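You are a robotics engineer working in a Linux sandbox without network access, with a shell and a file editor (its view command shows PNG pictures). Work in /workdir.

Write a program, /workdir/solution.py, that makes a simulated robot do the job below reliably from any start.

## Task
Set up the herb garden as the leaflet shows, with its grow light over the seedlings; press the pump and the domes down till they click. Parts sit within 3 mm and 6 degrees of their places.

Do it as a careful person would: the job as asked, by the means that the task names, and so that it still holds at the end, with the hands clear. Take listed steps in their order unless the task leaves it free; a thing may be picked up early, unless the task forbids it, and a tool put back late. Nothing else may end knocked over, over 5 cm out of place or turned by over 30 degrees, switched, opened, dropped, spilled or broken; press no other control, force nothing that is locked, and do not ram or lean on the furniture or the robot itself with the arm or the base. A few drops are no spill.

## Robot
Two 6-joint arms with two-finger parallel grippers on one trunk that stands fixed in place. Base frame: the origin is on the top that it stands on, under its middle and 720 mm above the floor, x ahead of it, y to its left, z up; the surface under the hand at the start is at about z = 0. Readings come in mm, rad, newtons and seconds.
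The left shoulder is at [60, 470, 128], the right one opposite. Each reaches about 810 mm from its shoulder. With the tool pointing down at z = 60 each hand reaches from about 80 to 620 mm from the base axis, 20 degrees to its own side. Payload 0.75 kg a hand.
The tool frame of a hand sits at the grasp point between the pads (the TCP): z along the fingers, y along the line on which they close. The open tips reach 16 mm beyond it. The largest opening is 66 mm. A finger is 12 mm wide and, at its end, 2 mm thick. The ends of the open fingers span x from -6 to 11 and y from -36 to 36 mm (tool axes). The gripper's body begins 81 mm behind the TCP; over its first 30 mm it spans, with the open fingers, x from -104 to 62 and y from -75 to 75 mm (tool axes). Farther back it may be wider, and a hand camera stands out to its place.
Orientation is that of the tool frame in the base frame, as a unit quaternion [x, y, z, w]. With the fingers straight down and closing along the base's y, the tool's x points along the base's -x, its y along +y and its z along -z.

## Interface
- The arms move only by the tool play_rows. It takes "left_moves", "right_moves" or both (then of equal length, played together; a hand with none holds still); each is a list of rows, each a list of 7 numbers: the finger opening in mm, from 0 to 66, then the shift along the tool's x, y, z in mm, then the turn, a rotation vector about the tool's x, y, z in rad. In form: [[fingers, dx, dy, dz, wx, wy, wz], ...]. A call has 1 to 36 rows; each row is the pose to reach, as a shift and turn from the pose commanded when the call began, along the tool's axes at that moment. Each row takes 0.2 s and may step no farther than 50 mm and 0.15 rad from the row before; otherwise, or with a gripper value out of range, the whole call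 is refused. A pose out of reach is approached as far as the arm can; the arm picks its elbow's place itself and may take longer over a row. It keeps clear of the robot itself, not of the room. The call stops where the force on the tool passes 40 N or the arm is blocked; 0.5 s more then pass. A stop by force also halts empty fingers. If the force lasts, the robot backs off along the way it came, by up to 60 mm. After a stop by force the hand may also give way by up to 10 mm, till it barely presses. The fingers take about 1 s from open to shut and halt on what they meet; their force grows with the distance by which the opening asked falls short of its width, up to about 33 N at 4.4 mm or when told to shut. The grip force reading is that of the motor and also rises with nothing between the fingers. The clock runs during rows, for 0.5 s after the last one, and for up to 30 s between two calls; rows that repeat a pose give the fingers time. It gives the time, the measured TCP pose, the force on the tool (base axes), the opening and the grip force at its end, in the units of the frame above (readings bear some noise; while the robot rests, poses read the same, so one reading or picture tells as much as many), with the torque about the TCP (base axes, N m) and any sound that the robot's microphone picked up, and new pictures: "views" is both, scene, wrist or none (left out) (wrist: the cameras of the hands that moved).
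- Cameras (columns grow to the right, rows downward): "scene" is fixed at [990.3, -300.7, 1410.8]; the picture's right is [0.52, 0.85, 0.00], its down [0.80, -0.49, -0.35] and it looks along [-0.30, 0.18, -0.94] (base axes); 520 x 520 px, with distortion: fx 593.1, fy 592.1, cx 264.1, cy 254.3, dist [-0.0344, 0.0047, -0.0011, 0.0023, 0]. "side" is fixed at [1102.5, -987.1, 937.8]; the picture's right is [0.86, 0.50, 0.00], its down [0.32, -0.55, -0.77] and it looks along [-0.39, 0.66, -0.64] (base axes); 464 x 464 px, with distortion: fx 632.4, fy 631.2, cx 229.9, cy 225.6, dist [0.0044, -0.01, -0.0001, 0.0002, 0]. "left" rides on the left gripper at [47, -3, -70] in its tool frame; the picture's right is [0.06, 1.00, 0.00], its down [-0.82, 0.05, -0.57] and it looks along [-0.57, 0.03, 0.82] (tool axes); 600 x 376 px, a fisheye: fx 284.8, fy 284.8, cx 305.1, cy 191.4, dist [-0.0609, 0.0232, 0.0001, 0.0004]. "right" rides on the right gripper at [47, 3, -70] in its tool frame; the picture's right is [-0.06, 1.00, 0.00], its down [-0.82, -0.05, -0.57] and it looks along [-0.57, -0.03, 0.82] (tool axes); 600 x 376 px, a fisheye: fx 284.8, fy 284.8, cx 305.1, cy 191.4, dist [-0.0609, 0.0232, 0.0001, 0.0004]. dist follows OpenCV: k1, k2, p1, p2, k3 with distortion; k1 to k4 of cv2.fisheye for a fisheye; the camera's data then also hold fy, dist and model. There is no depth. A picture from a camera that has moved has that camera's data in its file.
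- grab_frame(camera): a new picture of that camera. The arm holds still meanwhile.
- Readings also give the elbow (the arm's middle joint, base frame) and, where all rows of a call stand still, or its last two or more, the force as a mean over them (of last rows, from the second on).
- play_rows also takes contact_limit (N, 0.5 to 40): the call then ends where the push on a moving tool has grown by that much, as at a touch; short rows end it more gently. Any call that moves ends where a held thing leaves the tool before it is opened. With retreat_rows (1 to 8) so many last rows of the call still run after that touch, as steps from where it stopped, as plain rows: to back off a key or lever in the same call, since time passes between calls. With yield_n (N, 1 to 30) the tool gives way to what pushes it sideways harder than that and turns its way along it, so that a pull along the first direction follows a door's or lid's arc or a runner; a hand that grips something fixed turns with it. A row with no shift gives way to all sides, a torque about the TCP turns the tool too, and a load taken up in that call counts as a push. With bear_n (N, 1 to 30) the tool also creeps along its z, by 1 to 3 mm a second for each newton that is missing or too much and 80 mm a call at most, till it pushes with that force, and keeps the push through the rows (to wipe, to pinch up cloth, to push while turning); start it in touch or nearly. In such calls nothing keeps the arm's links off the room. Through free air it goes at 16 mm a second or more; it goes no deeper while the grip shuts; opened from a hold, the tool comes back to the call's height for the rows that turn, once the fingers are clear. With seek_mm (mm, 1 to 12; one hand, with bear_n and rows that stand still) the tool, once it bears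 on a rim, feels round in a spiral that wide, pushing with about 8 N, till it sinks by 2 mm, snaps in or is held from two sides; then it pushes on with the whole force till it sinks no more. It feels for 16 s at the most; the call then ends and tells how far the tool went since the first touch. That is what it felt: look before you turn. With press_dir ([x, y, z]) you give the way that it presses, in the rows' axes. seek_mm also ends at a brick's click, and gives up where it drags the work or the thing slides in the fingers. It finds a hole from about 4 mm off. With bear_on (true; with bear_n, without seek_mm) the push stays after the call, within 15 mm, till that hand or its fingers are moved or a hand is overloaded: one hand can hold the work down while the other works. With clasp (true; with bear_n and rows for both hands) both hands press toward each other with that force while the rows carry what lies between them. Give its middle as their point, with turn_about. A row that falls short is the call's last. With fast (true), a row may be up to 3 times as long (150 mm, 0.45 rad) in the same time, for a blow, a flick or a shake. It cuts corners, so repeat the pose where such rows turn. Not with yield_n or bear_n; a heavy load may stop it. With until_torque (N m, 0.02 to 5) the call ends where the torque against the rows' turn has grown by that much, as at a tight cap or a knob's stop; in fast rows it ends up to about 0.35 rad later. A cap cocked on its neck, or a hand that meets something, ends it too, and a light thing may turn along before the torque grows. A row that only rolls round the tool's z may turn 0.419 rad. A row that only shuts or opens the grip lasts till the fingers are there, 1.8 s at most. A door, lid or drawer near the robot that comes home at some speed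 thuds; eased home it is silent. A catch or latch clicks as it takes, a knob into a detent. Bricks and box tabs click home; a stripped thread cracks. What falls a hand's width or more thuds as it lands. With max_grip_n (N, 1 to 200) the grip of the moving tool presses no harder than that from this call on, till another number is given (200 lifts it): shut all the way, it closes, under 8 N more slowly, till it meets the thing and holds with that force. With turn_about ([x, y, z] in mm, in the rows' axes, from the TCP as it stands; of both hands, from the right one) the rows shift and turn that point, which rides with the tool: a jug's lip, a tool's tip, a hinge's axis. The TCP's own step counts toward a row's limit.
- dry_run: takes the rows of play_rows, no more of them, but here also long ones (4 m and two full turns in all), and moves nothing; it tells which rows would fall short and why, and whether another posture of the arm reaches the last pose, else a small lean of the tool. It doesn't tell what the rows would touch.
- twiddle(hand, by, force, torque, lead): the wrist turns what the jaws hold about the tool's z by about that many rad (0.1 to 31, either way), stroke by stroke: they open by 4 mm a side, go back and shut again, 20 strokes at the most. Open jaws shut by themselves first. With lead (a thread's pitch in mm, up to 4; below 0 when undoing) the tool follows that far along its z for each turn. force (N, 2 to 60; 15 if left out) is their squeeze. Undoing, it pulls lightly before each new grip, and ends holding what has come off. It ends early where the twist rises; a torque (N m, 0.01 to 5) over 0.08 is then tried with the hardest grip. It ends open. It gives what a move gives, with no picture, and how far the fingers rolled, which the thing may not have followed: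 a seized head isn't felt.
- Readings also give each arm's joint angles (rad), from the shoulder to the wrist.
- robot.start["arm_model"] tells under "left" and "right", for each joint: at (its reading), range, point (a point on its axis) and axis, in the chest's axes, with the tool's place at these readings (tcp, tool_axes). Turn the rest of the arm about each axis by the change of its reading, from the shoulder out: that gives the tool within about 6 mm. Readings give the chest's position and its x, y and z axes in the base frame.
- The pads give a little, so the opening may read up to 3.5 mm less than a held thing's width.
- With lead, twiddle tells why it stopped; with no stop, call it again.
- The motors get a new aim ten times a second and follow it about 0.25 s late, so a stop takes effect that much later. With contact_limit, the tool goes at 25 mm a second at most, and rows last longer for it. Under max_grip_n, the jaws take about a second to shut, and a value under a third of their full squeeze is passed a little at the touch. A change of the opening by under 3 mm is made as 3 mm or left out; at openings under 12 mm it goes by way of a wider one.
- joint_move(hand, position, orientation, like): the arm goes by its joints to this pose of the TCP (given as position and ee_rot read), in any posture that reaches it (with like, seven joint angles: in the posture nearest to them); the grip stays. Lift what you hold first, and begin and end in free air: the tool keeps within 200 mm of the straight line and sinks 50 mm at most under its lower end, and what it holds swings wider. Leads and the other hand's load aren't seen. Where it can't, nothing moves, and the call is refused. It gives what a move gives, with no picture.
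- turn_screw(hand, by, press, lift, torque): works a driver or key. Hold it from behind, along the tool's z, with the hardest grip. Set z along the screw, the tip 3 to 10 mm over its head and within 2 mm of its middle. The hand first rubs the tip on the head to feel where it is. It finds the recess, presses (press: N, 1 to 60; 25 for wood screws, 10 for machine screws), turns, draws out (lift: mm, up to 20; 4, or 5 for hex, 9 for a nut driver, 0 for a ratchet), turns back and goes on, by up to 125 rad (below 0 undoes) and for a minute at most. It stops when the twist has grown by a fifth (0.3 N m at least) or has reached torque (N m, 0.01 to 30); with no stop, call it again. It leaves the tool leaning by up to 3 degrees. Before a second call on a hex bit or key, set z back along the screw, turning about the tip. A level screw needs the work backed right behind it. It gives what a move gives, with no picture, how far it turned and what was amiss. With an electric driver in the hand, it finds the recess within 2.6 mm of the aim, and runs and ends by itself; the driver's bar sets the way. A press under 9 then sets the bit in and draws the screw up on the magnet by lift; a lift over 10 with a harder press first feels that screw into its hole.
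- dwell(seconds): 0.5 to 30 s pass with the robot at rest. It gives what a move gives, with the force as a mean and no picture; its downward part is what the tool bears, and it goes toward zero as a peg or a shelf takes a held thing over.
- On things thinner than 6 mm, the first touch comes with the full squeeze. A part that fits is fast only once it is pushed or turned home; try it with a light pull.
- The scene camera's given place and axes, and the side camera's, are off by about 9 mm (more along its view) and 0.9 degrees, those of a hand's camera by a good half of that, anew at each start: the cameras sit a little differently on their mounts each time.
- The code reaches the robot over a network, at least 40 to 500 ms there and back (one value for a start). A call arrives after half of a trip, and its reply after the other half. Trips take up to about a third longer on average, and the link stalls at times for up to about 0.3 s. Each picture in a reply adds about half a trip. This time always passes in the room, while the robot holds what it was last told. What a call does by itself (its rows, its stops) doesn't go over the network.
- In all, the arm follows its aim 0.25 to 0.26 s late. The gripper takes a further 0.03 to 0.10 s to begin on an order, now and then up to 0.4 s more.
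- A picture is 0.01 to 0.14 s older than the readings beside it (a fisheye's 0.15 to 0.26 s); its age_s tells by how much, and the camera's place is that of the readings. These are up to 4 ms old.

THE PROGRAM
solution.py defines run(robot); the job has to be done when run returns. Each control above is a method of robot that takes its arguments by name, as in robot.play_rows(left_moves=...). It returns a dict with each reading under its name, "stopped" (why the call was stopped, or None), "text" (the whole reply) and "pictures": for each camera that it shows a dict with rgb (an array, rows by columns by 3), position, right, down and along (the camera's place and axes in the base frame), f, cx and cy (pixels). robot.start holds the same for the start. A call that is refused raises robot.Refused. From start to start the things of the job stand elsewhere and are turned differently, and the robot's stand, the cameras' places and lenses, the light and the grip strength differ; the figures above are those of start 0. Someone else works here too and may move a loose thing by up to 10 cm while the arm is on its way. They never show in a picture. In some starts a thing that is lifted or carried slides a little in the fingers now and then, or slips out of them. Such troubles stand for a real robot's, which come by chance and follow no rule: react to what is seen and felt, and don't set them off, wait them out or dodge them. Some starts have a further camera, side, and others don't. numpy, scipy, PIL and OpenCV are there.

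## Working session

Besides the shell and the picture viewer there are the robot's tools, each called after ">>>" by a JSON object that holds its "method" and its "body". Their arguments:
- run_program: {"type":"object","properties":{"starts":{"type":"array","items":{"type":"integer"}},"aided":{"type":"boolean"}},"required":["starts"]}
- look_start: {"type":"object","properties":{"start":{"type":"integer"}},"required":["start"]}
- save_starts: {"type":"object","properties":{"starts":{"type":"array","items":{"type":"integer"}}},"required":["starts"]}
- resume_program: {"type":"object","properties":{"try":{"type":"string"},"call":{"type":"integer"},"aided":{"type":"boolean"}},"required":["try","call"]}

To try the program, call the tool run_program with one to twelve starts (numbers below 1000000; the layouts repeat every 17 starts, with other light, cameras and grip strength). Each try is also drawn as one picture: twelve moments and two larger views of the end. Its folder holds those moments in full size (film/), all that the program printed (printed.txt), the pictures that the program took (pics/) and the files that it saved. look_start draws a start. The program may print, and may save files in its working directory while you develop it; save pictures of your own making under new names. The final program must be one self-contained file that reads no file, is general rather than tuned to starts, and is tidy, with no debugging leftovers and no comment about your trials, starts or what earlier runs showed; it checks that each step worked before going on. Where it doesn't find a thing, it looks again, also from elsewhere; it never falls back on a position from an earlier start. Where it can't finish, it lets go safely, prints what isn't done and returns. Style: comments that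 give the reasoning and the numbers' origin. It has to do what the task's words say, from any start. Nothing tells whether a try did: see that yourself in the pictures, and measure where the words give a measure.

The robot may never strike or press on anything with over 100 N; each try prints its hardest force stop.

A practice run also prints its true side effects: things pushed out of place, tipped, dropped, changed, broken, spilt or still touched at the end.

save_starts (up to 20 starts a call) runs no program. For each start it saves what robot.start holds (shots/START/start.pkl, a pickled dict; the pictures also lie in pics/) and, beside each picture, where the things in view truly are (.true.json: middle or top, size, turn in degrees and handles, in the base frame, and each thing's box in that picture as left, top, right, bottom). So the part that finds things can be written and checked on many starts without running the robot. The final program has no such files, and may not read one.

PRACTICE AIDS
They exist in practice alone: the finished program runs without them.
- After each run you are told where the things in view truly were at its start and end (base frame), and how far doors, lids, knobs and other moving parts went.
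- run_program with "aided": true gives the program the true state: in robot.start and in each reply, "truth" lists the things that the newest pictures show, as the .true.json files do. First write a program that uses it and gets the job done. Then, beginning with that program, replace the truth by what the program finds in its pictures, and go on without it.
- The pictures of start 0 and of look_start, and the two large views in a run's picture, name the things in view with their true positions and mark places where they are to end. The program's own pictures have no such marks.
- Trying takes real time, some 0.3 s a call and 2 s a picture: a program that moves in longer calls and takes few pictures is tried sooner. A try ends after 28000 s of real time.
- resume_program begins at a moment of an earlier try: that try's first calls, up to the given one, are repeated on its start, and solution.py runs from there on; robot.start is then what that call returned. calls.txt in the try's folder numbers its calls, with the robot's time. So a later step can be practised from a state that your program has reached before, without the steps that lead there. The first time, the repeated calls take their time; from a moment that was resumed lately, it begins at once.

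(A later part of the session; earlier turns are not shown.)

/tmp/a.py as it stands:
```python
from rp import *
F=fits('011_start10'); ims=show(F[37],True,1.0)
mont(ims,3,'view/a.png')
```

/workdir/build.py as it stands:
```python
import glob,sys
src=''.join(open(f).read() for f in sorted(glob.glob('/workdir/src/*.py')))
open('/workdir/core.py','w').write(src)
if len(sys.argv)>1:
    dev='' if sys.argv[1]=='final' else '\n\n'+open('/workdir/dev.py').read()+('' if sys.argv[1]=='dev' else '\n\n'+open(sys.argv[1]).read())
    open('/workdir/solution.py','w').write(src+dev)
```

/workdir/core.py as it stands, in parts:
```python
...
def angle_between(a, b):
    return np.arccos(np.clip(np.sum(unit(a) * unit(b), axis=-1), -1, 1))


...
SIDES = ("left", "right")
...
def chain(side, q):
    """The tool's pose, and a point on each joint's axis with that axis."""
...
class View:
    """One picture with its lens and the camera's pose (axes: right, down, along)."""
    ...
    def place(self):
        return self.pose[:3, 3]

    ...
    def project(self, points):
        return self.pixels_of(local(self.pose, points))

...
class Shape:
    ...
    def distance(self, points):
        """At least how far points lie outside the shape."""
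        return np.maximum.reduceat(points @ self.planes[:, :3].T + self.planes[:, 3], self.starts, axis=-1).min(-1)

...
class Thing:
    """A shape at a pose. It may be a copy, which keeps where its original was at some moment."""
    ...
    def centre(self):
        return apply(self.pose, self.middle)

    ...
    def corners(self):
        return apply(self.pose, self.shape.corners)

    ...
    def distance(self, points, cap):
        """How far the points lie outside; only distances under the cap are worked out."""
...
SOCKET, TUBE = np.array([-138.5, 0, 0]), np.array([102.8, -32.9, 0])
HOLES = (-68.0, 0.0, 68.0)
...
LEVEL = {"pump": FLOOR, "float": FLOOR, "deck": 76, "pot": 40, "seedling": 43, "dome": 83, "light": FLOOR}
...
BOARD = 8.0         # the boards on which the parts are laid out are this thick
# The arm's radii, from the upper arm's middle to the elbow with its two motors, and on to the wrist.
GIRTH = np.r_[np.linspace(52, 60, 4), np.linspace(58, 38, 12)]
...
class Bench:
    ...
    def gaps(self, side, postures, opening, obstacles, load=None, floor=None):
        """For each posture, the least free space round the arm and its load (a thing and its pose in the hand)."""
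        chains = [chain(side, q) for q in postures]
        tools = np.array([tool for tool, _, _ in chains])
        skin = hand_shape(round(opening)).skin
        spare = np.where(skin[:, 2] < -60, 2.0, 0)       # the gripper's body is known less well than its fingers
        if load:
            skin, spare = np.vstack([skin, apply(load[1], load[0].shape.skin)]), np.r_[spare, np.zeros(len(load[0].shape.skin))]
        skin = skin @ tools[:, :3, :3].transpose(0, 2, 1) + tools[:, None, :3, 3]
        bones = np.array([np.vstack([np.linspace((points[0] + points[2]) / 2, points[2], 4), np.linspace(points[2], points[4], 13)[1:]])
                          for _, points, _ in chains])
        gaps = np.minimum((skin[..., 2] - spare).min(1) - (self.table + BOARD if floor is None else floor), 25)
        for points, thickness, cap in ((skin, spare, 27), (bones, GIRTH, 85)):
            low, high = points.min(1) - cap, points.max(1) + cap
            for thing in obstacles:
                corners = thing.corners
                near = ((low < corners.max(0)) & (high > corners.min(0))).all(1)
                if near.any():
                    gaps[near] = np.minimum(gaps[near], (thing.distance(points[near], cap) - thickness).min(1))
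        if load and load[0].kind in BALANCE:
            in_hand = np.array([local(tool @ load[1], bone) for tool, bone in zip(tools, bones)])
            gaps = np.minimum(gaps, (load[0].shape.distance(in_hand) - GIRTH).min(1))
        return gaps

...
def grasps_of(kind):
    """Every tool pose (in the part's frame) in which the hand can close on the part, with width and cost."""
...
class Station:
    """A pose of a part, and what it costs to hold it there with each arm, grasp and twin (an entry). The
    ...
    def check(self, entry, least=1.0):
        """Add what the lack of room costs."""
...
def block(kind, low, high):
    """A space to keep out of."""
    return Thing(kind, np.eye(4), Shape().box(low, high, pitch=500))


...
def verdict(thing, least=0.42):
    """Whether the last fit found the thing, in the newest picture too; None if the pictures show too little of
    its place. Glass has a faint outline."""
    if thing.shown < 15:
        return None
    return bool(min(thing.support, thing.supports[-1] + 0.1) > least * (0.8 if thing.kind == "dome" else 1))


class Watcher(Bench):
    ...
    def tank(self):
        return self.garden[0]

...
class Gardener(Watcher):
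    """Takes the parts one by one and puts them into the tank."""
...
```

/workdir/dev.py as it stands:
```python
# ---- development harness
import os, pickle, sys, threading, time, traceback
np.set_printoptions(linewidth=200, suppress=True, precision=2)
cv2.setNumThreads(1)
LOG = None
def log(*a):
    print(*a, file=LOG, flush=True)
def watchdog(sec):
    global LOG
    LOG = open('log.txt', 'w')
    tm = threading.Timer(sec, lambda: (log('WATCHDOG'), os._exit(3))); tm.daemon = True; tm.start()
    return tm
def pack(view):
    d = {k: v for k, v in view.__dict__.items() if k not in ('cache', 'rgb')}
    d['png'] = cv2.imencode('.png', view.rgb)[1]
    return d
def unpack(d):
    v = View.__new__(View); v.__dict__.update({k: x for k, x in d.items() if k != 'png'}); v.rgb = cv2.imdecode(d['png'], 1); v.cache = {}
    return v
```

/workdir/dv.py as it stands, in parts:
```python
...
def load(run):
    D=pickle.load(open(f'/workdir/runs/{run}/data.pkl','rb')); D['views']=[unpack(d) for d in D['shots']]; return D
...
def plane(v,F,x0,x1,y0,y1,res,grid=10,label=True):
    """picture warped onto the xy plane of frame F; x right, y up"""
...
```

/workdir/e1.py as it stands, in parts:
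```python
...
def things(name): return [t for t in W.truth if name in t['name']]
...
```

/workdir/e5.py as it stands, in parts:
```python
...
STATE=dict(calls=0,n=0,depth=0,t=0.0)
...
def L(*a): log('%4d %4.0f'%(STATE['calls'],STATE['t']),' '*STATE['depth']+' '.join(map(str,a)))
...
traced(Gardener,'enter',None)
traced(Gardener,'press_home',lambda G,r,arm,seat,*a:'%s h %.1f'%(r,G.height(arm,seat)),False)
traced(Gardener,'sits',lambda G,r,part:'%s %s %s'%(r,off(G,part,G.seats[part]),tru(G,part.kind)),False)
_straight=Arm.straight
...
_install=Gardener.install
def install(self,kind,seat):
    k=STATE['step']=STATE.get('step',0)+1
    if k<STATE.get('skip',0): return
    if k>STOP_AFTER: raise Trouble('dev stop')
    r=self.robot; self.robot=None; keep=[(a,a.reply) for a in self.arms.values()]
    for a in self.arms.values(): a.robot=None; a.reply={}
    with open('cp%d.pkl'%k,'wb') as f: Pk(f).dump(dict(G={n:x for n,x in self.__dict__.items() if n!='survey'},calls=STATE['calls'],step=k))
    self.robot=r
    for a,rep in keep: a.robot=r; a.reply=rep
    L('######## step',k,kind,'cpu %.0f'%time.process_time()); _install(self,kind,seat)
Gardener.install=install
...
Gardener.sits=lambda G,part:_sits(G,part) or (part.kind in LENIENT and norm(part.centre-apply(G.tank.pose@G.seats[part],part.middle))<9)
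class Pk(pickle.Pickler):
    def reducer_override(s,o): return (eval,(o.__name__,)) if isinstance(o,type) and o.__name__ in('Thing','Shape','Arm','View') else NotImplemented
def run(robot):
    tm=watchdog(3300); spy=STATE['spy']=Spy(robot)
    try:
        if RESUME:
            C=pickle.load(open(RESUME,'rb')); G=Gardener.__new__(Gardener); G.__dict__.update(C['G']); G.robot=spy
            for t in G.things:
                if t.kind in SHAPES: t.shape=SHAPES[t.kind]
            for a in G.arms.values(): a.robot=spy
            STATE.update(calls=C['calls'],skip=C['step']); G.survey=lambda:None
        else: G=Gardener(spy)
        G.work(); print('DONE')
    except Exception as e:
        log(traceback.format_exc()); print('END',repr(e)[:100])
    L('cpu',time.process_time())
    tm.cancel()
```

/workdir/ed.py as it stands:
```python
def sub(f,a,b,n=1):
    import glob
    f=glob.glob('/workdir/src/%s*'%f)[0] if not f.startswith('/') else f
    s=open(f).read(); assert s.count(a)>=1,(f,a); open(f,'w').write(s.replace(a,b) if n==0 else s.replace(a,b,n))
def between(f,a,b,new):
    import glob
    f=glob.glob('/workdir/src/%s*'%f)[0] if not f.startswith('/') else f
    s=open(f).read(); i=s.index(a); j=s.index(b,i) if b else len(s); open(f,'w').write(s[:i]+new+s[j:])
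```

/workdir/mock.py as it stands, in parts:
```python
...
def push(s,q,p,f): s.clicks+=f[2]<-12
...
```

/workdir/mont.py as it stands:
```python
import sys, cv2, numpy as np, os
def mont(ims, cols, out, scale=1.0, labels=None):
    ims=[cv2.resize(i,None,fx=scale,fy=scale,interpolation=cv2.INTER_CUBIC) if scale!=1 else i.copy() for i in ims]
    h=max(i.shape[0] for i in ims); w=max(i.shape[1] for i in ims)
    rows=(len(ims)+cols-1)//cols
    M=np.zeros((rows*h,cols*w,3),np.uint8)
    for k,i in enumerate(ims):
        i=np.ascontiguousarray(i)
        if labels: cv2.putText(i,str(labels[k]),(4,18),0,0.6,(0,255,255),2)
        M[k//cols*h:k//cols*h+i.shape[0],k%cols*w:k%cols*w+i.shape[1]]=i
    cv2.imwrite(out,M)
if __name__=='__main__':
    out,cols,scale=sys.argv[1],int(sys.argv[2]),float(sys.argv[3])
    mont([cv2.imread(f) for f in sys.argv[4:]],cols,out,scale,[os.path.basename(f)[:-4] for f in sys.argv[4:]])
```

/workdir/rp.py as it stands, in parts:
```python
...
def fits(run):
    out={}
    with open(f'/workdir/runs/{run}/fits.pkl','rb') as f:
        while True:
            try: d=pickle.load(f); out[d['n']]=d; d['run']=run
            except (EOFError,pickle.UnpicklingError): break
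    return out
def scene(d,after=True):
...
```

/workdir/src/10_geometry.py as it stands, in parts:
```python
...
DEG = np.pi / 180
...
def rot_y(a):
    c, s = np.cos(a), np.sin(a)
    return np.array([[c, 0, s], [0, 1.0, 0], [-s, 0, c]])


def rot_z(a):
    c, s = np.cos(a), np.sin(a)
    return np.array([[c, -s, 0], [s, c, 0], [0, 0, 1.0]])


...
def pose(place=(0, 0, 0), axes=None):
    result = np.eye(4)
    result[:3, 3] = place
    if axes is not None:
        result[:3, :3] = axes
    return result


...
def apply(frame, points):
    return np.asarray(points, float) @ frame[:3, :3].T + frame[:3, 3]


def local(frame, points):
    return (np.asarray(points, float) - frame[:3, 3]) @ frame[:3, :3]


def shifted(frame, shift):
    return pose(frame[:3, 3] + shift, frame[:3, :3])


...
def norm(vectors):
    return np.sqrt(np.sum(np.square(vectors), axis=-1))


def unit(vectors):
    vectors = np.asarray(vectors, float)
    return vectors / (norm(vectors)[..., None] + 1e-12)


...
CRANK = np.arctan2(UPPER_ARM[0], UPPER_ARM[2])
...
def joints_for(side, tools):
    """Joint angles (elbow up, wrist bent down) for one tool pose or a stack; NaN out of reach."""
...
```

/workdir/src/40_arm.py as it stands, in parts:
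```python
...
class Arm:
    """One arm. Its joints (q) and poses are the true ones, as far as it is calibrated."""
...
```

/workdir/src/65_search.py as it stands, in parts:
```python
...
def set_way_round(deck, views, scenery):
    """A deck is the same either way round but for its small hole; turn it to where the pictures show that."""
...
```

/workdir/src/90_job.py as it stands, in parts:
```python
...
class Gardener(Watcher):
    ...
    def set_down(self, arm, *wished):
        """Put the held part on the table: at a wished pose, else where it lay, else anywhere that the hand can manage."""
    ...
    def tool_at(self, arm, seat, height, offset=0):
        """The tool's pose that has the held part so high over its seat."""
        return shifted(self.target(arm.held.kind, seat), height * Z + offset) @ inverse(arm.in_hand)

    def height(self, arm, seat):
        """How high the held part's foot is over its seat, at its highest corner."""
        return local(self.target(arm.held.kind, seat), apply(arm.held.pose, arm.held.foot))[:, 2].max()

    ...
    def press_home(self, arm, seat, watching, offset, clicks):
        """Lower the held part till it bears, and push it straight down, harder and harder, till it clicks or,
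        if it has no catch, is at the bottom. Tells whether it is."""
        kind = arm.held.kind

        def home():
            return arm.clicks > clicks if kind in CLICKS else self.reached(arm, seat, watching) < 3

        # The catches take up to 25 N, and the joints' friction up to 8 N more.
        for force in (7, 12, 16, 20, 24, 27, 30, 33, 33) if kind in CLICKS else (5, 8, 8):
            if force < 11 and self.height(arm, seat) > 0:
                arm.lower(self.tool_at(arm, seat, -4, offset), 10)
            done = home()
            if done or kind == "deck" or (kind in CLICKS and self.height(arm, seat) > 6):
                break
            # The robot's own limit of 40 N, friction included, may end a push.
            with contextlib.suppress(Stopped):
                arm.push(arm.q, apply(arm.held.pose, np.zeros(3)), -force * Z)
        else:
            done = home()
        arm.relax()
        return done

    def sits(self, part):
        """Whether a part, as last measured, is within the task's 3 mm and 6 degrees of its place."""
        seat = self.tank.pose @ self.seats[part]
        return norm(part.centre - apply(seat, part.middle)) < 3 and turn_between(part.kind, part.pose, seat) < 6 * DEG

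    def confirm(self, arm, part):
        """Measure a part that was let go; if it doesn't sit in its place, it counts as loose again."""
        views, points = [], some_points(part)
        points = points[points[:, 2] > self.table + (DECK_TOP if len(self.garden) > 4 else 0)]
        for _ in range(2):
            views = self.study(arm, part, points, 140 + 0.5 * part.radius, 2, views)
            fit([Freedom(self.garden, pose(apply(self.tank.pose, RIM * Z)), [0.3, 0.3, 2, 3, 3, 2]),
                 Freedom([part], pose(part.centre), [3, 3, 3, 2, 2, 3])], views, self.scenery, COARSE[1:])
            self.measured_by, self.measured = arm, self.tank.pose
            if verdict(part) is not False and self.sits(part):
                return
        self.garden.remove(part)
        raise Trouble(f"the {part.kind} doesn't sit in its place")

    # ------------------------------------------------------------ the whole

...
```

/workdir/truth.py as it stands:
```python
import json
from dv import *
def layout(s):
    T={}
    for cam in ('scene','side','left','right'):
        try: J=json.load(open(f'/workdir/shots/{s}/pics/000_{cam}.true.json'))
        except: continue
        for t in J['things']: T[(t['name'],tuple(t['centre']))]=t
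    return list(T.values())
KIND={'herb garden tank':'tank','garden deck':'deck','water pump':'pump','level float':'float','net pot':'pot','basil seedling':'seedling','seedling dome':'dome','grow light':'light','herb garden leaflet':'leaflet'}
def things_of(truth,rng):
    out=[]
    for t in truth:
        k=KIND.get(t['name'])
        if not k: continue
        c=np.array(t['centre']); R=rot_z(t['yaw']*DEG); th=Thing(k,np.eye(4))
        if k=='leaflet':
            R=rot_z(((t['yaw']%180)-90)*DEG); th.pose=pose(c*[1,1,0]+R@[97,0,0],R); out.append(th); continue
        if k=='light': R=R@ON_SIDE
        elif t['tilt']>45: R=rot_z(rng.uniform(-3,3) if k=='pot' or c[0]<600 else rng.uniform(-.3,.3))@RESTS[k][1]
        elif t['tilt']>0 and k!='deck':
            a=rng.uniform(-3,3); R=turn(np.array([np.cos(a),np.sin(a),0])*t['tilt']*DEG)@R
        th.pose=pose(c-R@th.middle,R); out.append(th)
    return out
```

```bash
cd /workdir && python3 - <<'E'
from ed import *
sub('90','arm.push(arm.q, apply(arm.held.pose, np.zeros(3)), -force * Z)','arm.push(joints_for(arm.side, self.tool_at(arm, seat, self.height(arm, seat), offset)), arm.held.pose[:3, 3], -force * Z)')
sub('/workdir/e5.py',"'%s h %.1f'%(r,G.height(arm,seat)),False)","'%s h %.1f'%(r,G.height(arm,seat)),False)\ntraced(Gardener,'reached',lambda G,r,*a:'%.1f'%r,False)")
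sub('/workdir/e5.py',"""L('######## step',k,kind,'cpu %.0f'%time.process_time()); _install(self,kind,seat)""",
"""L('######## step',k,kind,'cpu %.0f'%time.process_time()); t0=STATE['t']
    try: _install(self,kind,seat); STATE.setdefault('res',[]).append('%s %.0f'%(kind[:4],STATE['t']-t0))
    except Trouble as e:
        STATE.setdefault('res',[]).append('%s FAIL'%kind[:4])
        if k<4 or isinstance(e,Lost): raise
        for a in self.arms.values():
            if a.held: self.set_down(a)""")
sub('/workdir/e5.py',"    L('cpu',time.process_time())","    L('cpu',time.process_time()); print(STATE.get('res'))")
sub('/workdir/e5.py',"class Pk(","_print=print\ndef print(*a,**k):\n    if 'trying again' in str(a[0]): L('TROUBLE',*a)\n    else: _print(*a,**k)\nclass Pk(")
sub('/workdir/e5.py',"watchdog(3300)","watchdog(4500)")
E
python3 build.py && ./py /tmp/a.py && cat mock.py | head -70
```

```text
# logic test: kinematic arms, perfect vision
import sys,io
from truth import layout,KIND
src=open('core.py').read(); exec(src); exec(open('dev.py').read())
import inspect as _i, truth as _t
exec(_i.getsource(_t.things_of))
rng=np.random.default_rng(1)
def fit(freedoms,views,scenery,reaches,slack=0.7):
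    for f in freedoms:
        for t in f.things: t.support=1; t.shown=99; t.supports=[1]*len(views)
    g=freedoms[-1]
    if len(g.things)==1 and g.things[0].kind in LEVEL and not hasattr(g.things[0],'noised'+str(g.spread[4])):
        t=g.things[0]; setattr(t,'noised'+str(g.spread[4]),1); t.pose=g.pivot@twisted(np.eye(4),rng.normal(size=6)*np.minimum(g.spread,[.02]*3+[1]*3)*.7)@inverse(g.pivot)@t.pose
    return [v.pose for v in views]
presence=lambda *a:1
_lookv=View
exec(open('e5.py').read().split('_fit=fit')[0])
exec('def off'+open('e5.py').read().split('def off')[1].split('_install=')[0])
class R0:
    class Refused(Exception): pass
    def grab_frame(s,camera): STATE['calls']+=1; s.pics+=1; return s.start
def send(self,commands,**o):
    STATE['calls']+=1; assert np.isfinite(commands).all()
    last=forward(self.side,self.command); n=0
    for c in commands: g=forward(self.side,c); n+=len(line(last,g,48,.144)); last=g
    STATE['t']+=n*.2+.5
    self.command=commands[-1]; q=self.command+sag(self.command+sag(self.command))
    if self.held:
        F=forward(self.side,q)@self.in_hand; loc=local(G.tank.pose,F[:3,3]); ins=abs(loc[0])<150 and abs(loc[1])<50
        d=LEVEL[self.held.kind]-F[2,3] if ins else -apply(F,self.held.shape.corners)[:,2].min()
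        if d>0 and STATE.get('low'): q=joints_for(self.side,shifted(forward(self.side,q),d*Z))
    self.reading=q; self.opening=self.asked if self.asked>0 else self.width-1
    if self.held: self.held.pose=self.tool@self.in_hand
Arm.send=send
_lower=Arm.lower
def lower(s,*a):
    STATE['low']=1; r=_lower(s,*a); STATE['low']=0; return r
Arm.lower=lower
_st=Arm.straight
def st(s,g,step=12,free=True):
    STATE['low']=not free; _st(s,g,step,free); STATE['low']=0
Arm.straight=st
def push(s,q,p,f): s.clicks+=f[2]<-12
Arm.push=push
_inst=Gardener.install
def install(s,k,seat): L('########',k); _inst(s,k,seat)
Gardener.install=install
View.n=0
for s in map(int,sys.argv[1:]):
    LOG=open(f'/tmp/mock{s}.txt','w'); STATE.update(calls=0,t=0,depth=0)
    rob=R0(); rob.pics=0; rob.start=pickle.load(open(f'shots/{s}/start.pkl','rb')); G=Gardener(rob); t0=time.process_time()
    def survey():
        G.things=things_of(layout(s),np.random.default_rng(s)); G.garden=[t for t in G.things if t.kind=='tank']
        G.things.append(block('chair',(275,-1100,-50),(362,min(-520,min(t.corners[:,1].min() for t in G.things))+8,165)))
        for a in G.arms.values(): a.reading=round_trip_posture(a.side,5,330,270,0,10,0); a.command=a.reading-sag(a.reading)
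    G.survey=survey
    try: G.work(); r='done'
    except Exception as e: r=repr(e); log(traceback.format_exc())
    print(s,r,'in',len(G.garden),'calls',STATE['calls'],'pics',rob.pics,'t %.0f cpu %.0f'%(STATE['t'],time.process_time()-t0),flush=True)
```

```bash
cd /workdir && cat > /tmp/h.py <<'E'
from rp import *
for s in (0,2,5,9,16,10):
    F=fits('011_start%d'%s); k=0
    for n,d in F.items():
        if len(d['freedoms'])==1 and d['things'][d['freedoms'][0][0][0]][0]=='deck' and len(d['views'])>=2:
            V,S,FR=scene(d); t=FR[0].things[0]; p=t.pose
            set_way_round(t,V,S); f=t.pose is not p; p=t.pose
            t.pose=p@pose(axes=rot_z(np.pi)); q=t.pose; set_way_round(t,V,S)
            print(s,n,'flipped',f,'and back',t.pose is not q); k+=1
            if k==2: break
E
./py /tmp/h.py; (timeout 540 python3 mock.py 0 2 4 6 8 10 12 14 16 > /tmp/m0.txt 2>&1 &  timeout 540 python3 mock.py 1 3 5 7 9 11 13 15 > /tmp/m1.txt 2>&1; wait); cat /tmp/m0.txt /tmp/m1.txt
```

```text
0 30 flipped True and back True
0 31 flipped True and back True
2 41 flipped True and back True
2 42 flipped True and back True
5 37 flipped True and back True
5 38 flipped True and back True
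9 28 flipped True and back True
9 29 flipped True and back True
16 28 flipped False and back True
16 29 flipped False and back True
10 36 flipped False and back True
10 37 flipped False and back True
0 done in 14 calls 573 pics 183 t 909 cpu 28
no way to take a pump; trying again
no way to take a pump; trying again
no way to take a pump; trying again
no way to take a pump; trying again
no way to take a pump; trying again
no way to take a pump; trying again
2 Trouble('the pump could not be put in') in 2 calls 67 pics 19 t 104 cpu 83
4 done in 14 calls 605 pics 188 t 948 cpu 26
no way to take a pump; trying again
no way to take a deck; trying again
no way to take a pot; trying again
no way to take a pot; trying again
no way to take a pot; trying again
no way to take a pot; trying again
no way to take a pot; trying again
no way to take a pot; trying again
6 Trouble('the pot could not be put in') in 5 calls 257 pics 76 t 396 cpu 216
the dome doesn't sit in its place; trying again
the dome doesn't sit in its place; trying again
8 done in 14 calls 734 pics 227 t 1173 cpu 63
10 done in 14 calls 610 pics 189 t 951 cpu 31
the dome doesn't sit in its place; trying again
the dome doesn't sit in its place; trying again
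12 done in 14 calls 663 pics 217 t 1071 cpu 32
the dome doesn't sit in its place; trying again
14 done in 14 calls 640 pics 202 t 980 cpu 30
the dome doesn't sit in its place; trying again
16 done in 14 calls 537 pics 178 t 831 cpu 19
1 done in 14 calls 564 pics 179 t 894 cpu 27
3 done in 14 calls 611 pics 189 t 969 cpu 30
the dome doesn't sit in its place; trying again
5 done in 14 calls 641 pics 203 t 962 cpu 41
no way to take a pump; trying again
no way to take a pump; trying again
no way to take a pump; trying again
no way to take a pump; trying again
no way to take a pump; trying again
no way to take a pump; trying again
7 Trouble('the pump could not be put in') in 2 calls 67 pics 19 t 111 cpu 86
9 done in 14 calls 555 pics 181 t 834 cpu 26
11 done in 14 calls 544 pics 176 t 845 cpu 21
the dome doesn't sit in its place; trying again
13 done in 14 calls 638 pics 202 t 976 cpu 29
15 done in 14 calls 508 pics 167 t 768 cpu 23
```

```bash
cd /workdir && cat > /tmp/b.py <<'E'
import sys,pickle
from truth import layout,KIND
exec(open('core.py').read()); exec(open('dev.py').read())
import inspect as _i, truth as _t
exec(_i.getsource(_t.things_of))
class R0: pass
for s,kind in ((2,'pump'),(7,'pump'),(6,'pot'),(6,'deck')):
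    rob=R0(); rob.start=pickle.load(open(f'shots/{s}/start.pkl','rb')); G=Gardener(rob)
    G.things=things_of(layout(s),np.random.default_rng(s)); G.garden=[t for t in G.things if t.kind=='tank']
    G.things.append(block('chair',(275,-1100,-50),(362,min(-520,min(t.corners[:,1].min() for t in G.things))+8,165)))
    print(s,kind,'tank',G.tank.pose[:3,3].round(),'leaflet',[t.corners[2:4].round().tolist() for t in G.things if t.kind=='leaflet'])
    for part in [t for t in G.things if t.kind==kind]:
      for nm,st in (('start',Station(G,part,part.pose,grasps_of(kind))),('end',Station(G,part,G.tank.pose@pose(LEVEL[kind]*Z),grasps_of(kind),True))):
        for side in (0,1):
            E=[e for e in zip(*np.unravel_index(np.argsort(st.costs,None),st.costs.shape)) if e[0]==side and np.isfinite(st.costs[e])][:150]
            n=len(E); ok=0; bl={}
            for e in E:
                st.check(e); ok+=np.isfinite(st.costs[e])
                if not np.isfinite(st.costs[e]):
                    q=st.postures[e[0],0,e[1],e[2]]; P=chain(SIDES[side],q)[1]
                    bone=np.vstack([np.linspace((P[0]+P[2])/2,P[2],4),np.linspace(P[2],P[4],13)[1:]])
                    g=np.array([t.distance(bone,85)-GIRTH for t in G.things]); i,j=np.unravel_index(g.argmin(),g.shape)
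                    if g.min()<1: bl[(G.things[i].kind,int(j))]=bl.get((G.things[i].kind,int(j)),0)+1
            print('  ',nm,part.centre.round(),SIDES[side],n,'ok',ok,bl)
E
./py /tmp/b.py
```

```text
2 pump tank [502. -18.   0.] leaflet [[[111.0, -324.0, 265.0], [183.0, 89.0, 265.0]]]
   start [ 523. -202.   20.] left 0 ok 0 {}
   start [ 523. -202.   20.] right 150 ok 32 {('leaflet', 0): 6, ('leaflet', 1): 4}
   end [ 523. -202.   20.] left 128 ok 2 {('leaflet', 9): 12, ('leaflet', 10): 14, ('dome', 13): 8, ('leaflet', 11): 14, ('dome', 12): 8}
   end [ 523. -202.   20.] right 144 ok 0 {('leaflet', 0): 14, ('leaflet', 1): 72, ('tank', 15): 2, ('pump', 15): 8}
7 pump tank [470. 102.   0.] leaflet [[[125.0, -76.0, 265.0], [110.0, 344.0, 265.0]]]
   start [ 563. -251.   24.] left 0 ok 0 {}
   start [ 563. -251.   24.] right 150 ok 30 {}
   end [ 563. -251.   24.] left 150 ok 14 {('leaflet', 0): 70, ('leaflet', 1): 30}
   end [ 563. -251.   24.] right 0 ok 0 {}
6 pot tank [500.   3.   0.] leaflet [[[160.0, -327.0, 265.0], [109.0, 89.0, 265.0]]]
   start [ 586. -174.   23.] left 0 ok 0 {}
   start [ 586. -174.   23.] right 105 ok 9 {('leaflet', 1): 37, ('pot', 13): 3, ('pot', 14): 3, ('pot', 15): 11}
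   end [ 586. -174.   23.] left 137 ok 71 {('leaflet', 5): 1, ('dome', 15): 2, ('dome', 13): 4, ('dome', 14): 2}
   end [ 586. -174.   23.] right 136 ok 0 {('leaflet', 1): 65, ('leaflet', 2): 54}
   start [ 521. -372.   36.] left 0 ok 0 {}
   start [ 521. -372.   36.] right 150 ok 150 {}
   end [ 521. -372.   36.] left 137 ok 71 {('leaflet', 5): 1, ('dome', 15): 2, ('dome', 13): 4, ('dome', 14): 2}
   end [ 521. -372.   36.] right 136 ok 0 {('leaflet', 1): 65, ('leaflet', 2): 54}
   start [ 509. -285.   36.] left 0 ok 0 {}
   start [ 509. -285.   36.] right 150 ok 145 {}
   end [ 509. -285.   36.] left 137 ok 71 {('leaflet', 5): 1, ('dome', 15): 2, ('dome', 13): 4, ('dome', 14): 2}
   end [ 509. -285.   36.] right 136 ok 0 {('leaflet', 1): 65, ('leaflet', 2): 54}
6 deck tank [500.   3.   0.] leaflet [[[160.0, -327.0, 265.0], [109.0, 89.0, 265.0]]]
   start [ 411. -388.   26.] left 0 ok 0 {}
   start [ 411. -388.   26.] right 75 ok 39 {('leaflet', 15): 5, ('leaflet', 8): 2, ('leaflet', 9): 2, ('leaflet', 10): 1, ('chair', 15): 2}
   end [ 411. -388.   26.] left 38 ok 8 {('leaflet', 6): 2}
   end [ 411. -388.   26.] right 34 ok 0 {('leaflet', 1): 14, ('leaflet', 2): 20}
```

```bash
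cd /workdir && cat > /tmp/c.py <<'E'
from dv import *
ims=[]
for s,side in ((0,'right'),(5,'left')):
    st=pickle.load(open(f'shots/{s}/start.pkl','rb'))
    class R0: start=st
    A=Arm(R0,side); _,P,ax=chain(side,A.q)
    v=View('scene',st['pictures']['scene']); print(s,side,(A.q/DEG).round(),v.place.round())
    up=rot_z(A.q[0])@rot_y(A.q[1]); fo=rot_z(A.q[0])@rot_y(A.q[1]+A.q[2])
    ims.append(plane(v,pose(P[2],np.c_[fo[:,2],fo[:,1],-fo[:,0]]),-120,340,-110,110,2,20))
ims2=[]
for f in ('runs/011_start5/film/10_555s.png',):
    ims2.append(cv2.imread(f))
print(ims2[0].shape)
cv2.imwrite('view/a.png',np.vstack(ims)); cv2.imwrite('view/b.png',ims2[0])
E
./py /tmp/c.py
```

```text
0 right [52. 16. 67.  0. 98. 52.] [ 990. -301. 1411.]
5 left [-36.  -8.  78.   0. 110. -36.] [ 814. -154. 1166.]
(400, 640, 3)
```

View /workdir/view/a.png

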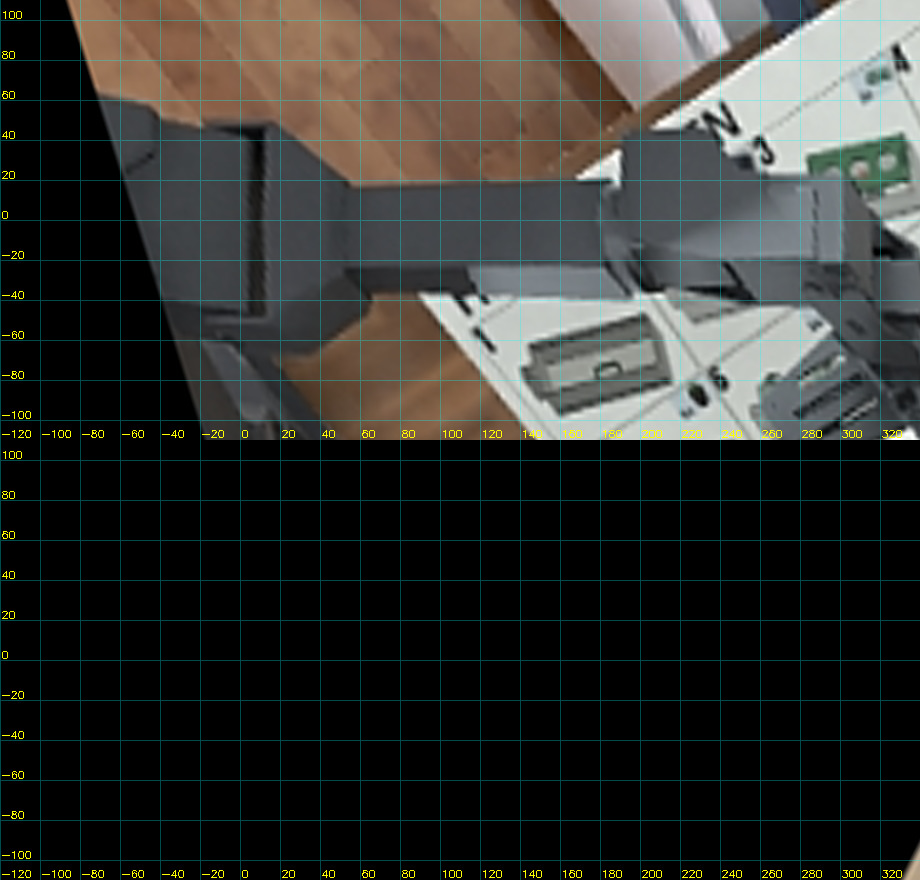

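View /workdir/view/b.png

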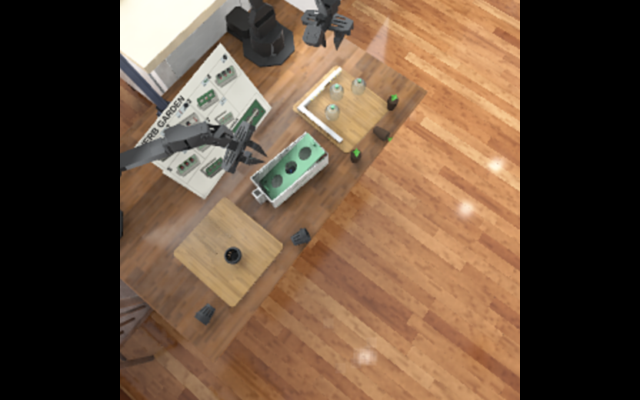

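```bash
cd /workdir && grep -l "leant" runs/*/log.txt; cat > /tmp/d.py <<'E'
from rp import *
for s in (0,2,5,9,16,10):
    F=fits('011_start%d'%s); R=[]
    for n,d in F.items():
        lf=[Thing(k,b) for k,a,b in d['things'].values() if k=='leaflet']
        if not lf: continue
        lf=lf[0]; sk=apply(lf.pose,lf.shape.skin)
        for v in d['views']:
            q=joints_for(v['name'],v['cover'][0][1]); _,P,ax=chain(v['name'],q)
            up=pose(P[0],rot_z(q[0])@rot_y(q[1]+CRANK)); fo=pose(P[2],rot_z(q[0])@rot_y(q[1]+q[2]))
            for nm,fr in (('up',up),('fore',fo)):
                L=local(fr,sk); L=L[(L[:,2]>-20)&(L[:,2]<305)]
                if len(L):
                    dd=norm(np.c_[np.maximum(np.abs(L[:,0])-20,0),L[:,1]]); R.append((nm,round(dd.min()),v['name'],v['n'],L[dd.argmin()].round().tolist()))
    for nm in ('up','fore'): print(s,sorted({str(r):r for r in R if r[0]==nm}.values(),key=lambda r:r[1])[:2])
E
./py /tmp/d.py; cat > /tmp/c.py <<'E'
from dv import *
ims=[]
for s in range(17):
    st=pickle.load(open(f'shots/{s}/start.pkl','rb'))
    for cam in ('scene','side'):
        if cam not in st['pictures']: continue
        for side in SIDES:
            class R0: start=st
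            A=Arm(R0,side); _,P,ax=chain(side,A.q); v=View(cam,st['pictures'][cam])
            px=v.project(P[[0,2]]); h,w=v.rgb.shape[:2]
            if (px>15).all() and (px<[w-15,h-15]).all():
                up=rot_z(A.q[0])@rot_y(A.q[1]); d=local(pose(P[0],up),v.place); d=unit(d-[0,0,150])
                ax2=up[:,1] if abs(d[0])>abs(d[1]) else up[:,0]
                im=plane(v,pose(P[0],np.c_[up[:,2],ax2,np.cross(up[:,2],ax2)]),-40,360,-100,100,1.2,20); cv2.putText(im,'%d %s %s %s'%(s,cam,side,d.round(1)),(30,14),0,.5,(0,0,255)); ims.append(im)
print(len(ims)); mont(ims[:9],3,'view/a.png')
E
./py /tmp/c.py
```

```text
runs/011_start5/log.txt
0 [('up', 22, 'right', 217, [42.0, -3.0, 219.0]), ('up', 29, 'right', 221, [48.0, -4.0, 218.0])]
0 [('fore', 58, 'right', 217, [67.0, 35.0, 110.0]), ('fore', 58, 'right', 221, [64.0, 39.0, 137.0])]
2 [('up', 3, 'right', 124, [17.0, 3.0, 178.0]), ('up', 6, 'right', 266, [26.0, 2.0, 196.0])]
2 [('fore', 52, 'left', 269, [48.0, -44.0, 298.0]), ('fore', 59, 'right', 266, [73.0, 26.0, -17.0])]
5 [('up', 54, 'left', 106, [45.0, -48.0, 267.0]), ('up', 64, 'left', 109, [49.0, -57.0, 277.0])]
5 [('fore', 46, 'right', 165, [44.0, 39.0, 43.0]), ('fore', 47, 'right', 239, [38.0, 43.0, 31.0])]
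9 [('up', 90, 'right', 119, [56.0, 83.0, 292.0]), ('up', 93, 'right', 99, [49.0, 89.0, 282.0])]
9 [('fore', 69, 'right', 211, [73.0, 43.0, 195.0]), ('fore', 79, 'left', 218, [83.0, -47.0, 108.0])]
16 [('up', 56, 'right', 219, [73.0, 19.0, 270.0]), ('up', 65, 'right', 363, [48.0, 59.0, 257.0])]
16 [('fore', 57, 'right', 219, [74.0, 19.0, 33.0]), ('fore', 65, 'right', 375, [65.0, 47.0, 146.0])]
10 [('up', 43, 'left', 183, [34.0, -41.0, 269.0]), ('up', 48, 'left', 113, [38.0, -44.0, 264.0])]
10 [('fore', 50, 'left', 183, [50.0, -41.0, 6.0]), ('fore', 54, 'left', 113, [37.0, -51.0, -19.0])]
23
```

View /workdir/view/a.png

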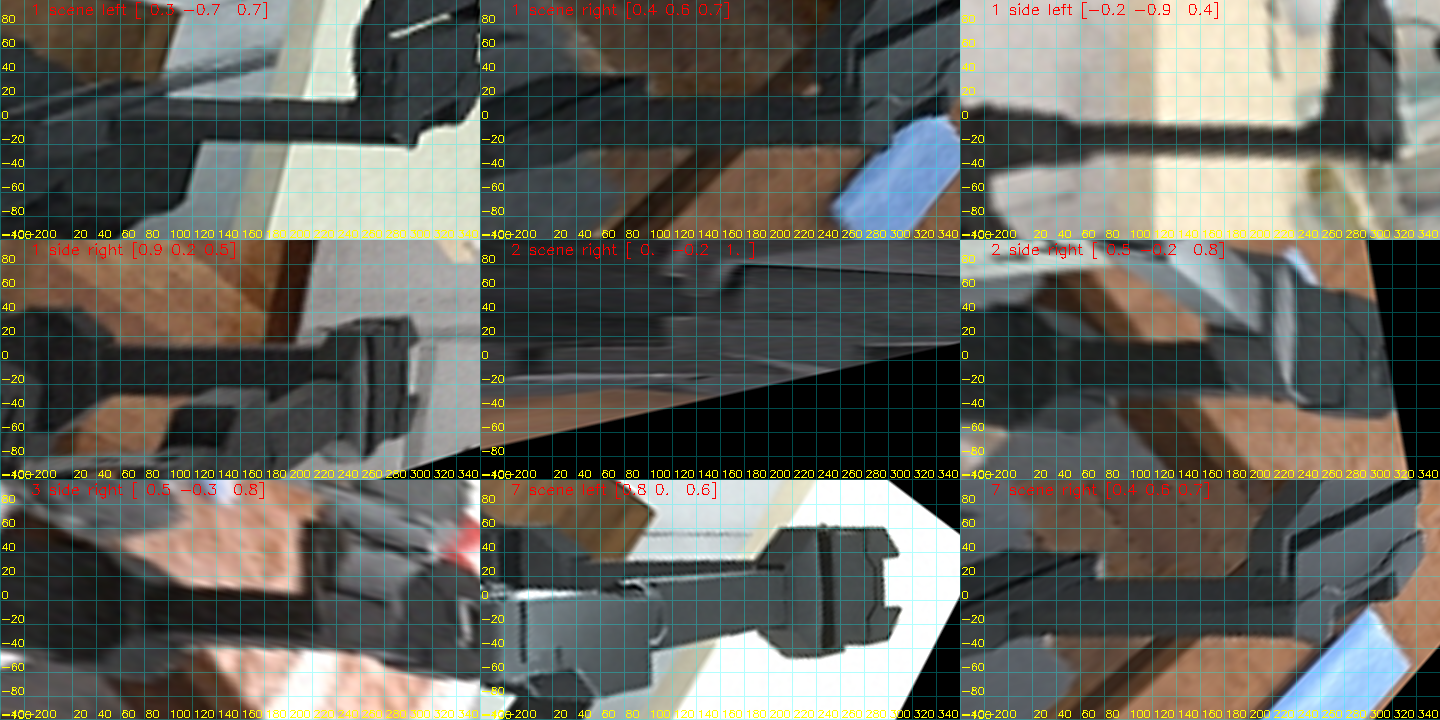

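```bash
cd /workdir && python3 - <<'E'
from ed import *
between('70',"# The arm's radii","SWEEP =",'''# The links as balls: how far along the line from shoulder to elbow (-1 to 0) and on to the wrist (0 to 1), how far
# aside, and the radius. They are flat, and widest at the elbow with its two motors.
BALLS = np.array([(along, sign * 26, 25) for along in np.arange(-0.5, 0, 0.1) for sign in (1, -1)]
                 + [(along, sign * (30 - 45 * along), 30) for along in np.arange(0, 0.65, 0.09) for sign in (1, -1)]
                 + [(0.72, 0, 45), (0.82, 0, 45), (0.91, 0, 36), (1, 0, 35)])
''')
between('70',"        bones = np.array","        gaps = np.minimum((skin",'''        shares = np.c_[np.maximum(-BALLS[:, 0], 0), 1 - np.abs(BALLS[:, 0]), np.maximum(BALLS[:, 0], 0), BALLS[:, 1]]
        balls = shares @ np.array([[*points[::2], axes[1]] for _, points, axes in chains])
''')
sub('70','(bones, GIRTH, 85)','(balls, BALLS[:, 2], 70)')
sub('70','''local(tool @ load[1], bone) for tool, bone in zip(tools, bones)''','''local(tool @ load[1], centres) for tool, centres in zip(tools, balls)''')
sub('70','distance(in_hand) - GIRTH)','distance(in_hand) - BALLS[:, 2])')
E
python3 build.py; (timeout 540 python3 mock.py 2 6 0 4 8 10 12 14 16 > /tmp/m0.txt 2>&1 &  timeout 540 python3 mock.py 7 1 3 5 9 11 13 15 > /tmp/m1.txt 2>&1; wait); cat /tmp/m0.txt /tmp/m1.txt | uniq -c
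```

```text
      1 2 done in 14 calls 569 pics 179 t 884 cpu 27
      1 6 done in 14 calls 633 pics 194 t 978 cpu 31
      1 0 done in 14 calls 512 pics 167 t 781 cpu 23
      1 4 done in 14 calls 604 pics 188 t 938 cpu 28
      1 8 done in 14 calls 628 pics 194 t 996 cpu 38
      1 10 done in 14 calls 610 pics 189 t 944 cpu 24
      1 12 done in 14 calls 562 pics 181 t 862 cpu 26
      6 no way to take a pot; trying again
      1 14 Trouble('the pot could not be put in') in 4 calls 184 pics 58 t 278 cpu 47
      1 16 done in 14 calls 485 pics 160 t 739 cpu 16
      1 7 done in 14 calls 620 pics 193 t 965 cpu 34
      1 1 done in 14 calls 567 pics 179 t 884 cpu 22
      1 3 done in 14 calls 605 pics 189 t 939 cpu 26
      1 5 done in 14 calls 608 pics 189 t 928 cpu 33
      1 9 done in 14 calls 556 pics 181 t 838 cpu 23
      1 11 done in 14 calls 546 pics 176 t 848 cpu 20
      1 13 done in 14 calls 602 pics 189 t 926 cpu 26
      6 no way to take a pot; trying again
      1 15 Trouble('the pot could not be put in') in 4 calls 124 pics 46 t 180 cpu 32
```

```bash
cd /workdir; cat > /tmp/b.py <<'E'
import sys,pickle
from truth import layout,KIND
exec(open('core.py').read()); exec(open('dev.py').read())
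import inspect as _i, truth as _t
exec(_i.getsource(_t.things_of))
class R0: pass
for s,kind in ((14,'pot'),(15,'pot')):
    rob=R0(); rob.start=pickle.load(open(f'shots/{s}/start.pkl','rb')); G=Gardener(rob)
    G.things=things_of(layout(s),np.random.default_rng(s)); G.garden=[t for t in G.things if t.kind=='tank']
    G.things.append(block('chair',(275,-1100,-50),(362,min(-520,min(t.corners[:,1].min() for t in G.things))+8,165)))
    for t in G.things:
        if t.kind in('float','pump','deck'): t.pose=G.tank.pose@pose(LEVEL[t.kind]*Z+(TUBE if t.kind=='float' else 0)); G.garden.append(t)
    print(s,kind,'tank',G.tank.pose[:3,3].round(),G.tank.pose[:2,0].round(2),'leaflet',[t.corners[2:4].round().tolist() for t in G.things if t.kind=='leaflet'])
    pots=[t for t in G.things if t.kind==kind]
    for nm,st in [('start',Station(G,part,part.pose,grasps_of(kind))) for part in pots]+[('end%d'%x,Station(G,pots[0],G.tank.pose@pose(LEVEL[kind]*Z+x*X),grasps_of(kind),True)) for x in HOLES]:
        for side in (0,1):
            E=[e for e in zip(*np.unravel_index(np.argsort(st.costs,None),st.costs.shape)) if e[0]==side and np.isfinite(st.costs[e])][:300]
            n=len(E); ok=[]; bl={}
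            for e in E:
                st.check(e)
                if np.isfinite(st.costs[e]): ok.append(round(angle_between(st.grasps[e[1]][:3,2],-Z)/DEG))
                else:
                    q=st.postures[e[0],0,e[1],e[2]]
                    for t in G.things:
                        if t is not st.part and G.gaps(SIDES[side],[q],64,[t],floor=-100)[0]<1: bl[t.kind]=bl.get(t.kind,0)+1
            print('  ',nm,st.pose[:3,3].round(),round(st.pose[2,2],1),SIDES[side],n,'ok',len(ok),sorted(set(ok)),bl)
E
./py /tmp/b.py
```

```text
14 pot tank [491.  82.   0.] [-0.03  1.  ] leaflet [[[137.0, -190.0, 265.0], [137.0, 230.0, 265.0]]]
   start [ 582. -369.    8.] 1.0 left 0 ok 0 [] {}
   start [ 582. -369.    8.] 1.0 right 300 ok 274 [0, 8, 15, 23, 30, 38, 45, 53, 60, 68, 75] {'chair': 5}
   start [ 582. -100.   16.] 0.2 left 93 ok 0 [] {'tank': 93, 'deck': 93, 'pump': 68, 'leaflet': 3}
   start [ 582. -100.   16.] 0.2 right 85 ok 10 [90, 97, 105, 112, 120, 127] {'tank': 46, 'deck': 37, 'pump': 1, 'leaflet': 2, 'pot': 57}
   start [ 474. -137.    8.] 1.0 left 28 ok 0 [] {'tank': 28, 'deck': 27, 'leaflet': 15}
   start [ 474. -137.    8.] 1.0 right 300 ok 257 [0, 8, 15, 23, 30, 38, 45, 53, 60, 68] {'tank': 25, 'deck': 18, 'leaflet': 3}
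   end-68 [493.  14.  40.] 1.0 left 161 ok 60 [23, 30, 38, 45, 53, 60, 68] {'deck': 78, 'float': 29, 'tank': 77, 'leaflet': 32, 'pump': 6}
   end-68 [493.  14.  40.] 1.0 right 132 ok 29 [30, 38, 45, 53, 60, 68] {'deck': 53, 'pot': 26, 'tank': 57, 'leaflet': 22}
   end0 [491.  82.  40.] 1.0 left 259 ok 136 [8, 15, 23, 30, 38, 45, 53, 60, 68] {'tank': 109, 'float': 57, 'leaflet': 37, 'deck': 77, 'seedling': 4, 'dome': 6, 'light': 8}
   end0 [491.  82.  40.] 1.0 right 68 ok 16 [38, 45, 53, 60, 68] {'tank': 43, 'leaflet': 16, 'deck': 29, 'pot': 4}
   end68 [488. 150.  40.] 1.0 left 300 ok 147 [0, 8, 15, 23, 30, 38, 45, 53, 60, 68] {'deck': 97, 'float': 49, 'tank': 26, 'leaflet': 4, 'dome': 4, 'seedling': 3, 'light': 4}
   end68 [488. 150.  40.] 1.0 right 25 ok 1 [60] {'tank': 21, 'deck': 15, 'leaflet': 11}
15 pot tank [491.  -6.   0.] [-0.19  0.98] leaflet [[[131.0, -220.0, 265.0], [131.0, 200.0, 265.0]]]
   start [ 396. -254.    8.] 1.0 left 0 ok 0 [] {}
   start [ 396. -254.    8.] 1.0 right 300 ok 288 [0, 8, 15, 23, 30, 38, 45, 53] {'tank': 6, 'deck': 4, 'leaflet': 4}
   start [ 603. -550.   16.] 0.2 left 0 ok 0 [] {}
   start [ 603. -550.   16.] 0.2 right 146 ok 74 [30, 38, 45, 53, 60, 68, 75, 83, 90, 97, 105, 112, 120, 127, 135] {'chair': 8}
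   start [ 593. -227.    8.] 1.0 left 0 ok 0 [] {}
   start [ 593. -227.    8.] 1.0 right 233 ok 132 [8, 15, 23, 30, 38, 45, 53, 60, 68, 75] {'tank': 63, 'deck': 40, 'pot': 11}
   end-68 [504. -73.  40.] 1.0 left 72 ok 20 [38, 45, 53, 60, 68] {'deck': 38, 'tank': 46, 'float': 19, 'leaflet': 14, 'pump': 2}
   end-68 [504. -73.  40.] 1.0 right 226 ok 82 [15, 23, 30, 38, 45, 53, 60, 68] {'deck': 83, 'pot': 9, 'tank': 89, 'leaflet': 21}
   end0 [491.  -6.  40.] 1.0 left 141 ok 55 [23, 30, 38, 45, 53, 60, 68] {'tank': 72, 'deck': 51, 'float': 40, 'leaflet': 27, 'light': 1}
   end0 [491.  -6.  40.] 1.0 right 147 ok 63 [23, 30, 38, 45, 53, 60, 68] {'tank': 74, 'deck': 46, 'leaflet': 23}
   end68 [478.  60.  40.] 1.0 left 234 ok 48 [8, 15, 23, 30, 38, 45, 53, 60, 68] {'float': 50, 'deck': 98, 'leaflet': 34, 'tank': 83, 'light': 12, 'seedling': 8, 'dome': 17}
   end68 [478.  60.  40.] 1.0 right 96 ok 30 [30, 38, 45, 53, 60, 68] {'tank': 53, 'deck': 51, 'leaflet': 24, 'pump': 3}
```

```bash
cd /workdir && sed -n '/## deck/,$p' /tmp/mock15.txt | cut -c1-170 | head -40; sed -n '/## pot/,$p' /tmp/mock14.txt | cut -c1-170 | head -20
```

```text
  79  133 ######## deck
  79  133 =plan [R [[-111.    -0.1   23.3] 5.60] None]
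  79  133 lift R deck[ 350. -373.   23.] [[-111.    -0.1   23.3] 5.60]
  90  148  =grip opening 4.6 lean 15 camup -0.3 at [-111.   -0.   13.]
  92  149 insert R [ 0.  0. 76.]
  94  156  =watch True
  96  156  =sight off [-0.   0.  51.9] tilt [-0. -0.  0.] w 4.6 slip [1.8 0.1 0.6]
  99  158  =sight off [ 0. -0. 47.] tilt [-0. -0.  0.] w 4.6 slip [1.8 0.1 0.6]
 100  159  enter R [ 0.  0. 76.] True 35
 103  160   =sight off [ 0. -0. 41.] tilt [-0. -0. -0.] w 4.6 slip [1.8 0.1 0.6]
 104  161   tap [-0. -0.  0.]
 106  161    =sight off [ 0. -0. 30.] tilt [-0. -0.  0.] w 4.6 slip [1.8 0.1 0.6]
 106  161   =reached 30.0
 106  161  enter R [ 0.  0. 76.] True 9
 109  163   =sight off [ 0. -0. 15.] tilt [-0. -0. -0.] w 4.6 slip [1.8 0.1 0.6]
 110  164   tap [0. 0. 0.]
 112  164    =sight off [ 0. -0.  4.] tilt [-0. -0.  0.] w 4.6 slip [1.8 0.1 0.6]
 112  164   =reached 4.0
 113  166    =lower True [0.  0.  3.5]
 115  166     =sight off [ 0.  -0.  -0.5] tilt [-0. -0. -0.] w 4.6 slip [1.8 0.1 0.6]
 115  166    =reached -0.5
 116  167   =press_home True h -0.5
 124  180 =sits True off [ 0.6 -0.5  0.4] tilt [ 0.7 -1.9 -1.4] 
 124  180 ######## pot
 124  180 =plan None
 124  180 =plan None
 124  180 =plan None
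 124  180 =plan None
 124  180 =plan None
 124  180 =plan None
 124  180 =plan None
 124  180 =plan None
 124  180 =plan None
 124  180 =plan None
 124  180 =plan None
 124  180 =plan None
 124  180 =plan None
 124  180 =plan None
 124  180 =plan None
 124  180 =plan None
 184  278 ######## pot
 184  278 =plan None
 184  278 =plan None
 184  278 =plan None
 184  278 =plan None
 184  278 =plan None
 184  278 =plan None
 184  278 =plan None
 184  278 =plan None
 184  278 =plan None
 184  278 =plan None
 184  278 =plan None
 184  278 =plan None
 184  278 =plan None
 184  278 =plan None
 184  278 =plan None
 184  278 =plan None
 184  278 =plan None
 184  278 =plan None
Traceback (most recent call last):
```

```bash
cd /workdir && python3 - <<'E'
from ed import *
sub('90','''            if verdict(part) is not False and self.sits(part):
                return
''','''            if verdict(part) is not False and self.sits(part):
                # It rests level on its seat, so only where it lies within its play is worth keeping.
                seat = self.tank.pose @ self.seats[part]
                part.pose = shifted(seat, np.clip(part.centre - apply(seat, part.middle), -1.2, 1.2) * [1, 1, 0])
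                return
''')
E
python3 build.py; (timeout 300 python3 mock.py 14 > /tmp/m0.txt 2>&1 &  timeout 300 python3 mock.py 15 > /tmp/m1.txt 2>&1; wait); cat /tmp/m0.txt /tmp/m1.txt | uniq -c; python3 build.py e5.py; free -m | head -2; df -h /workdir | tail -1
```

```text
      1 14 done in 14 calls 596 pics 188 t 918 cpu 37
      1 the pump can't go in as it is held; trying again
      1 15 done in 14 calls 534 pics 172 t 820 cpu 26
               total        used        free      shared  buff/cache   available
Mem:            3984         317        3600          13         294        3667
/dev/vda        252G  3.0G   79G   4% /
```

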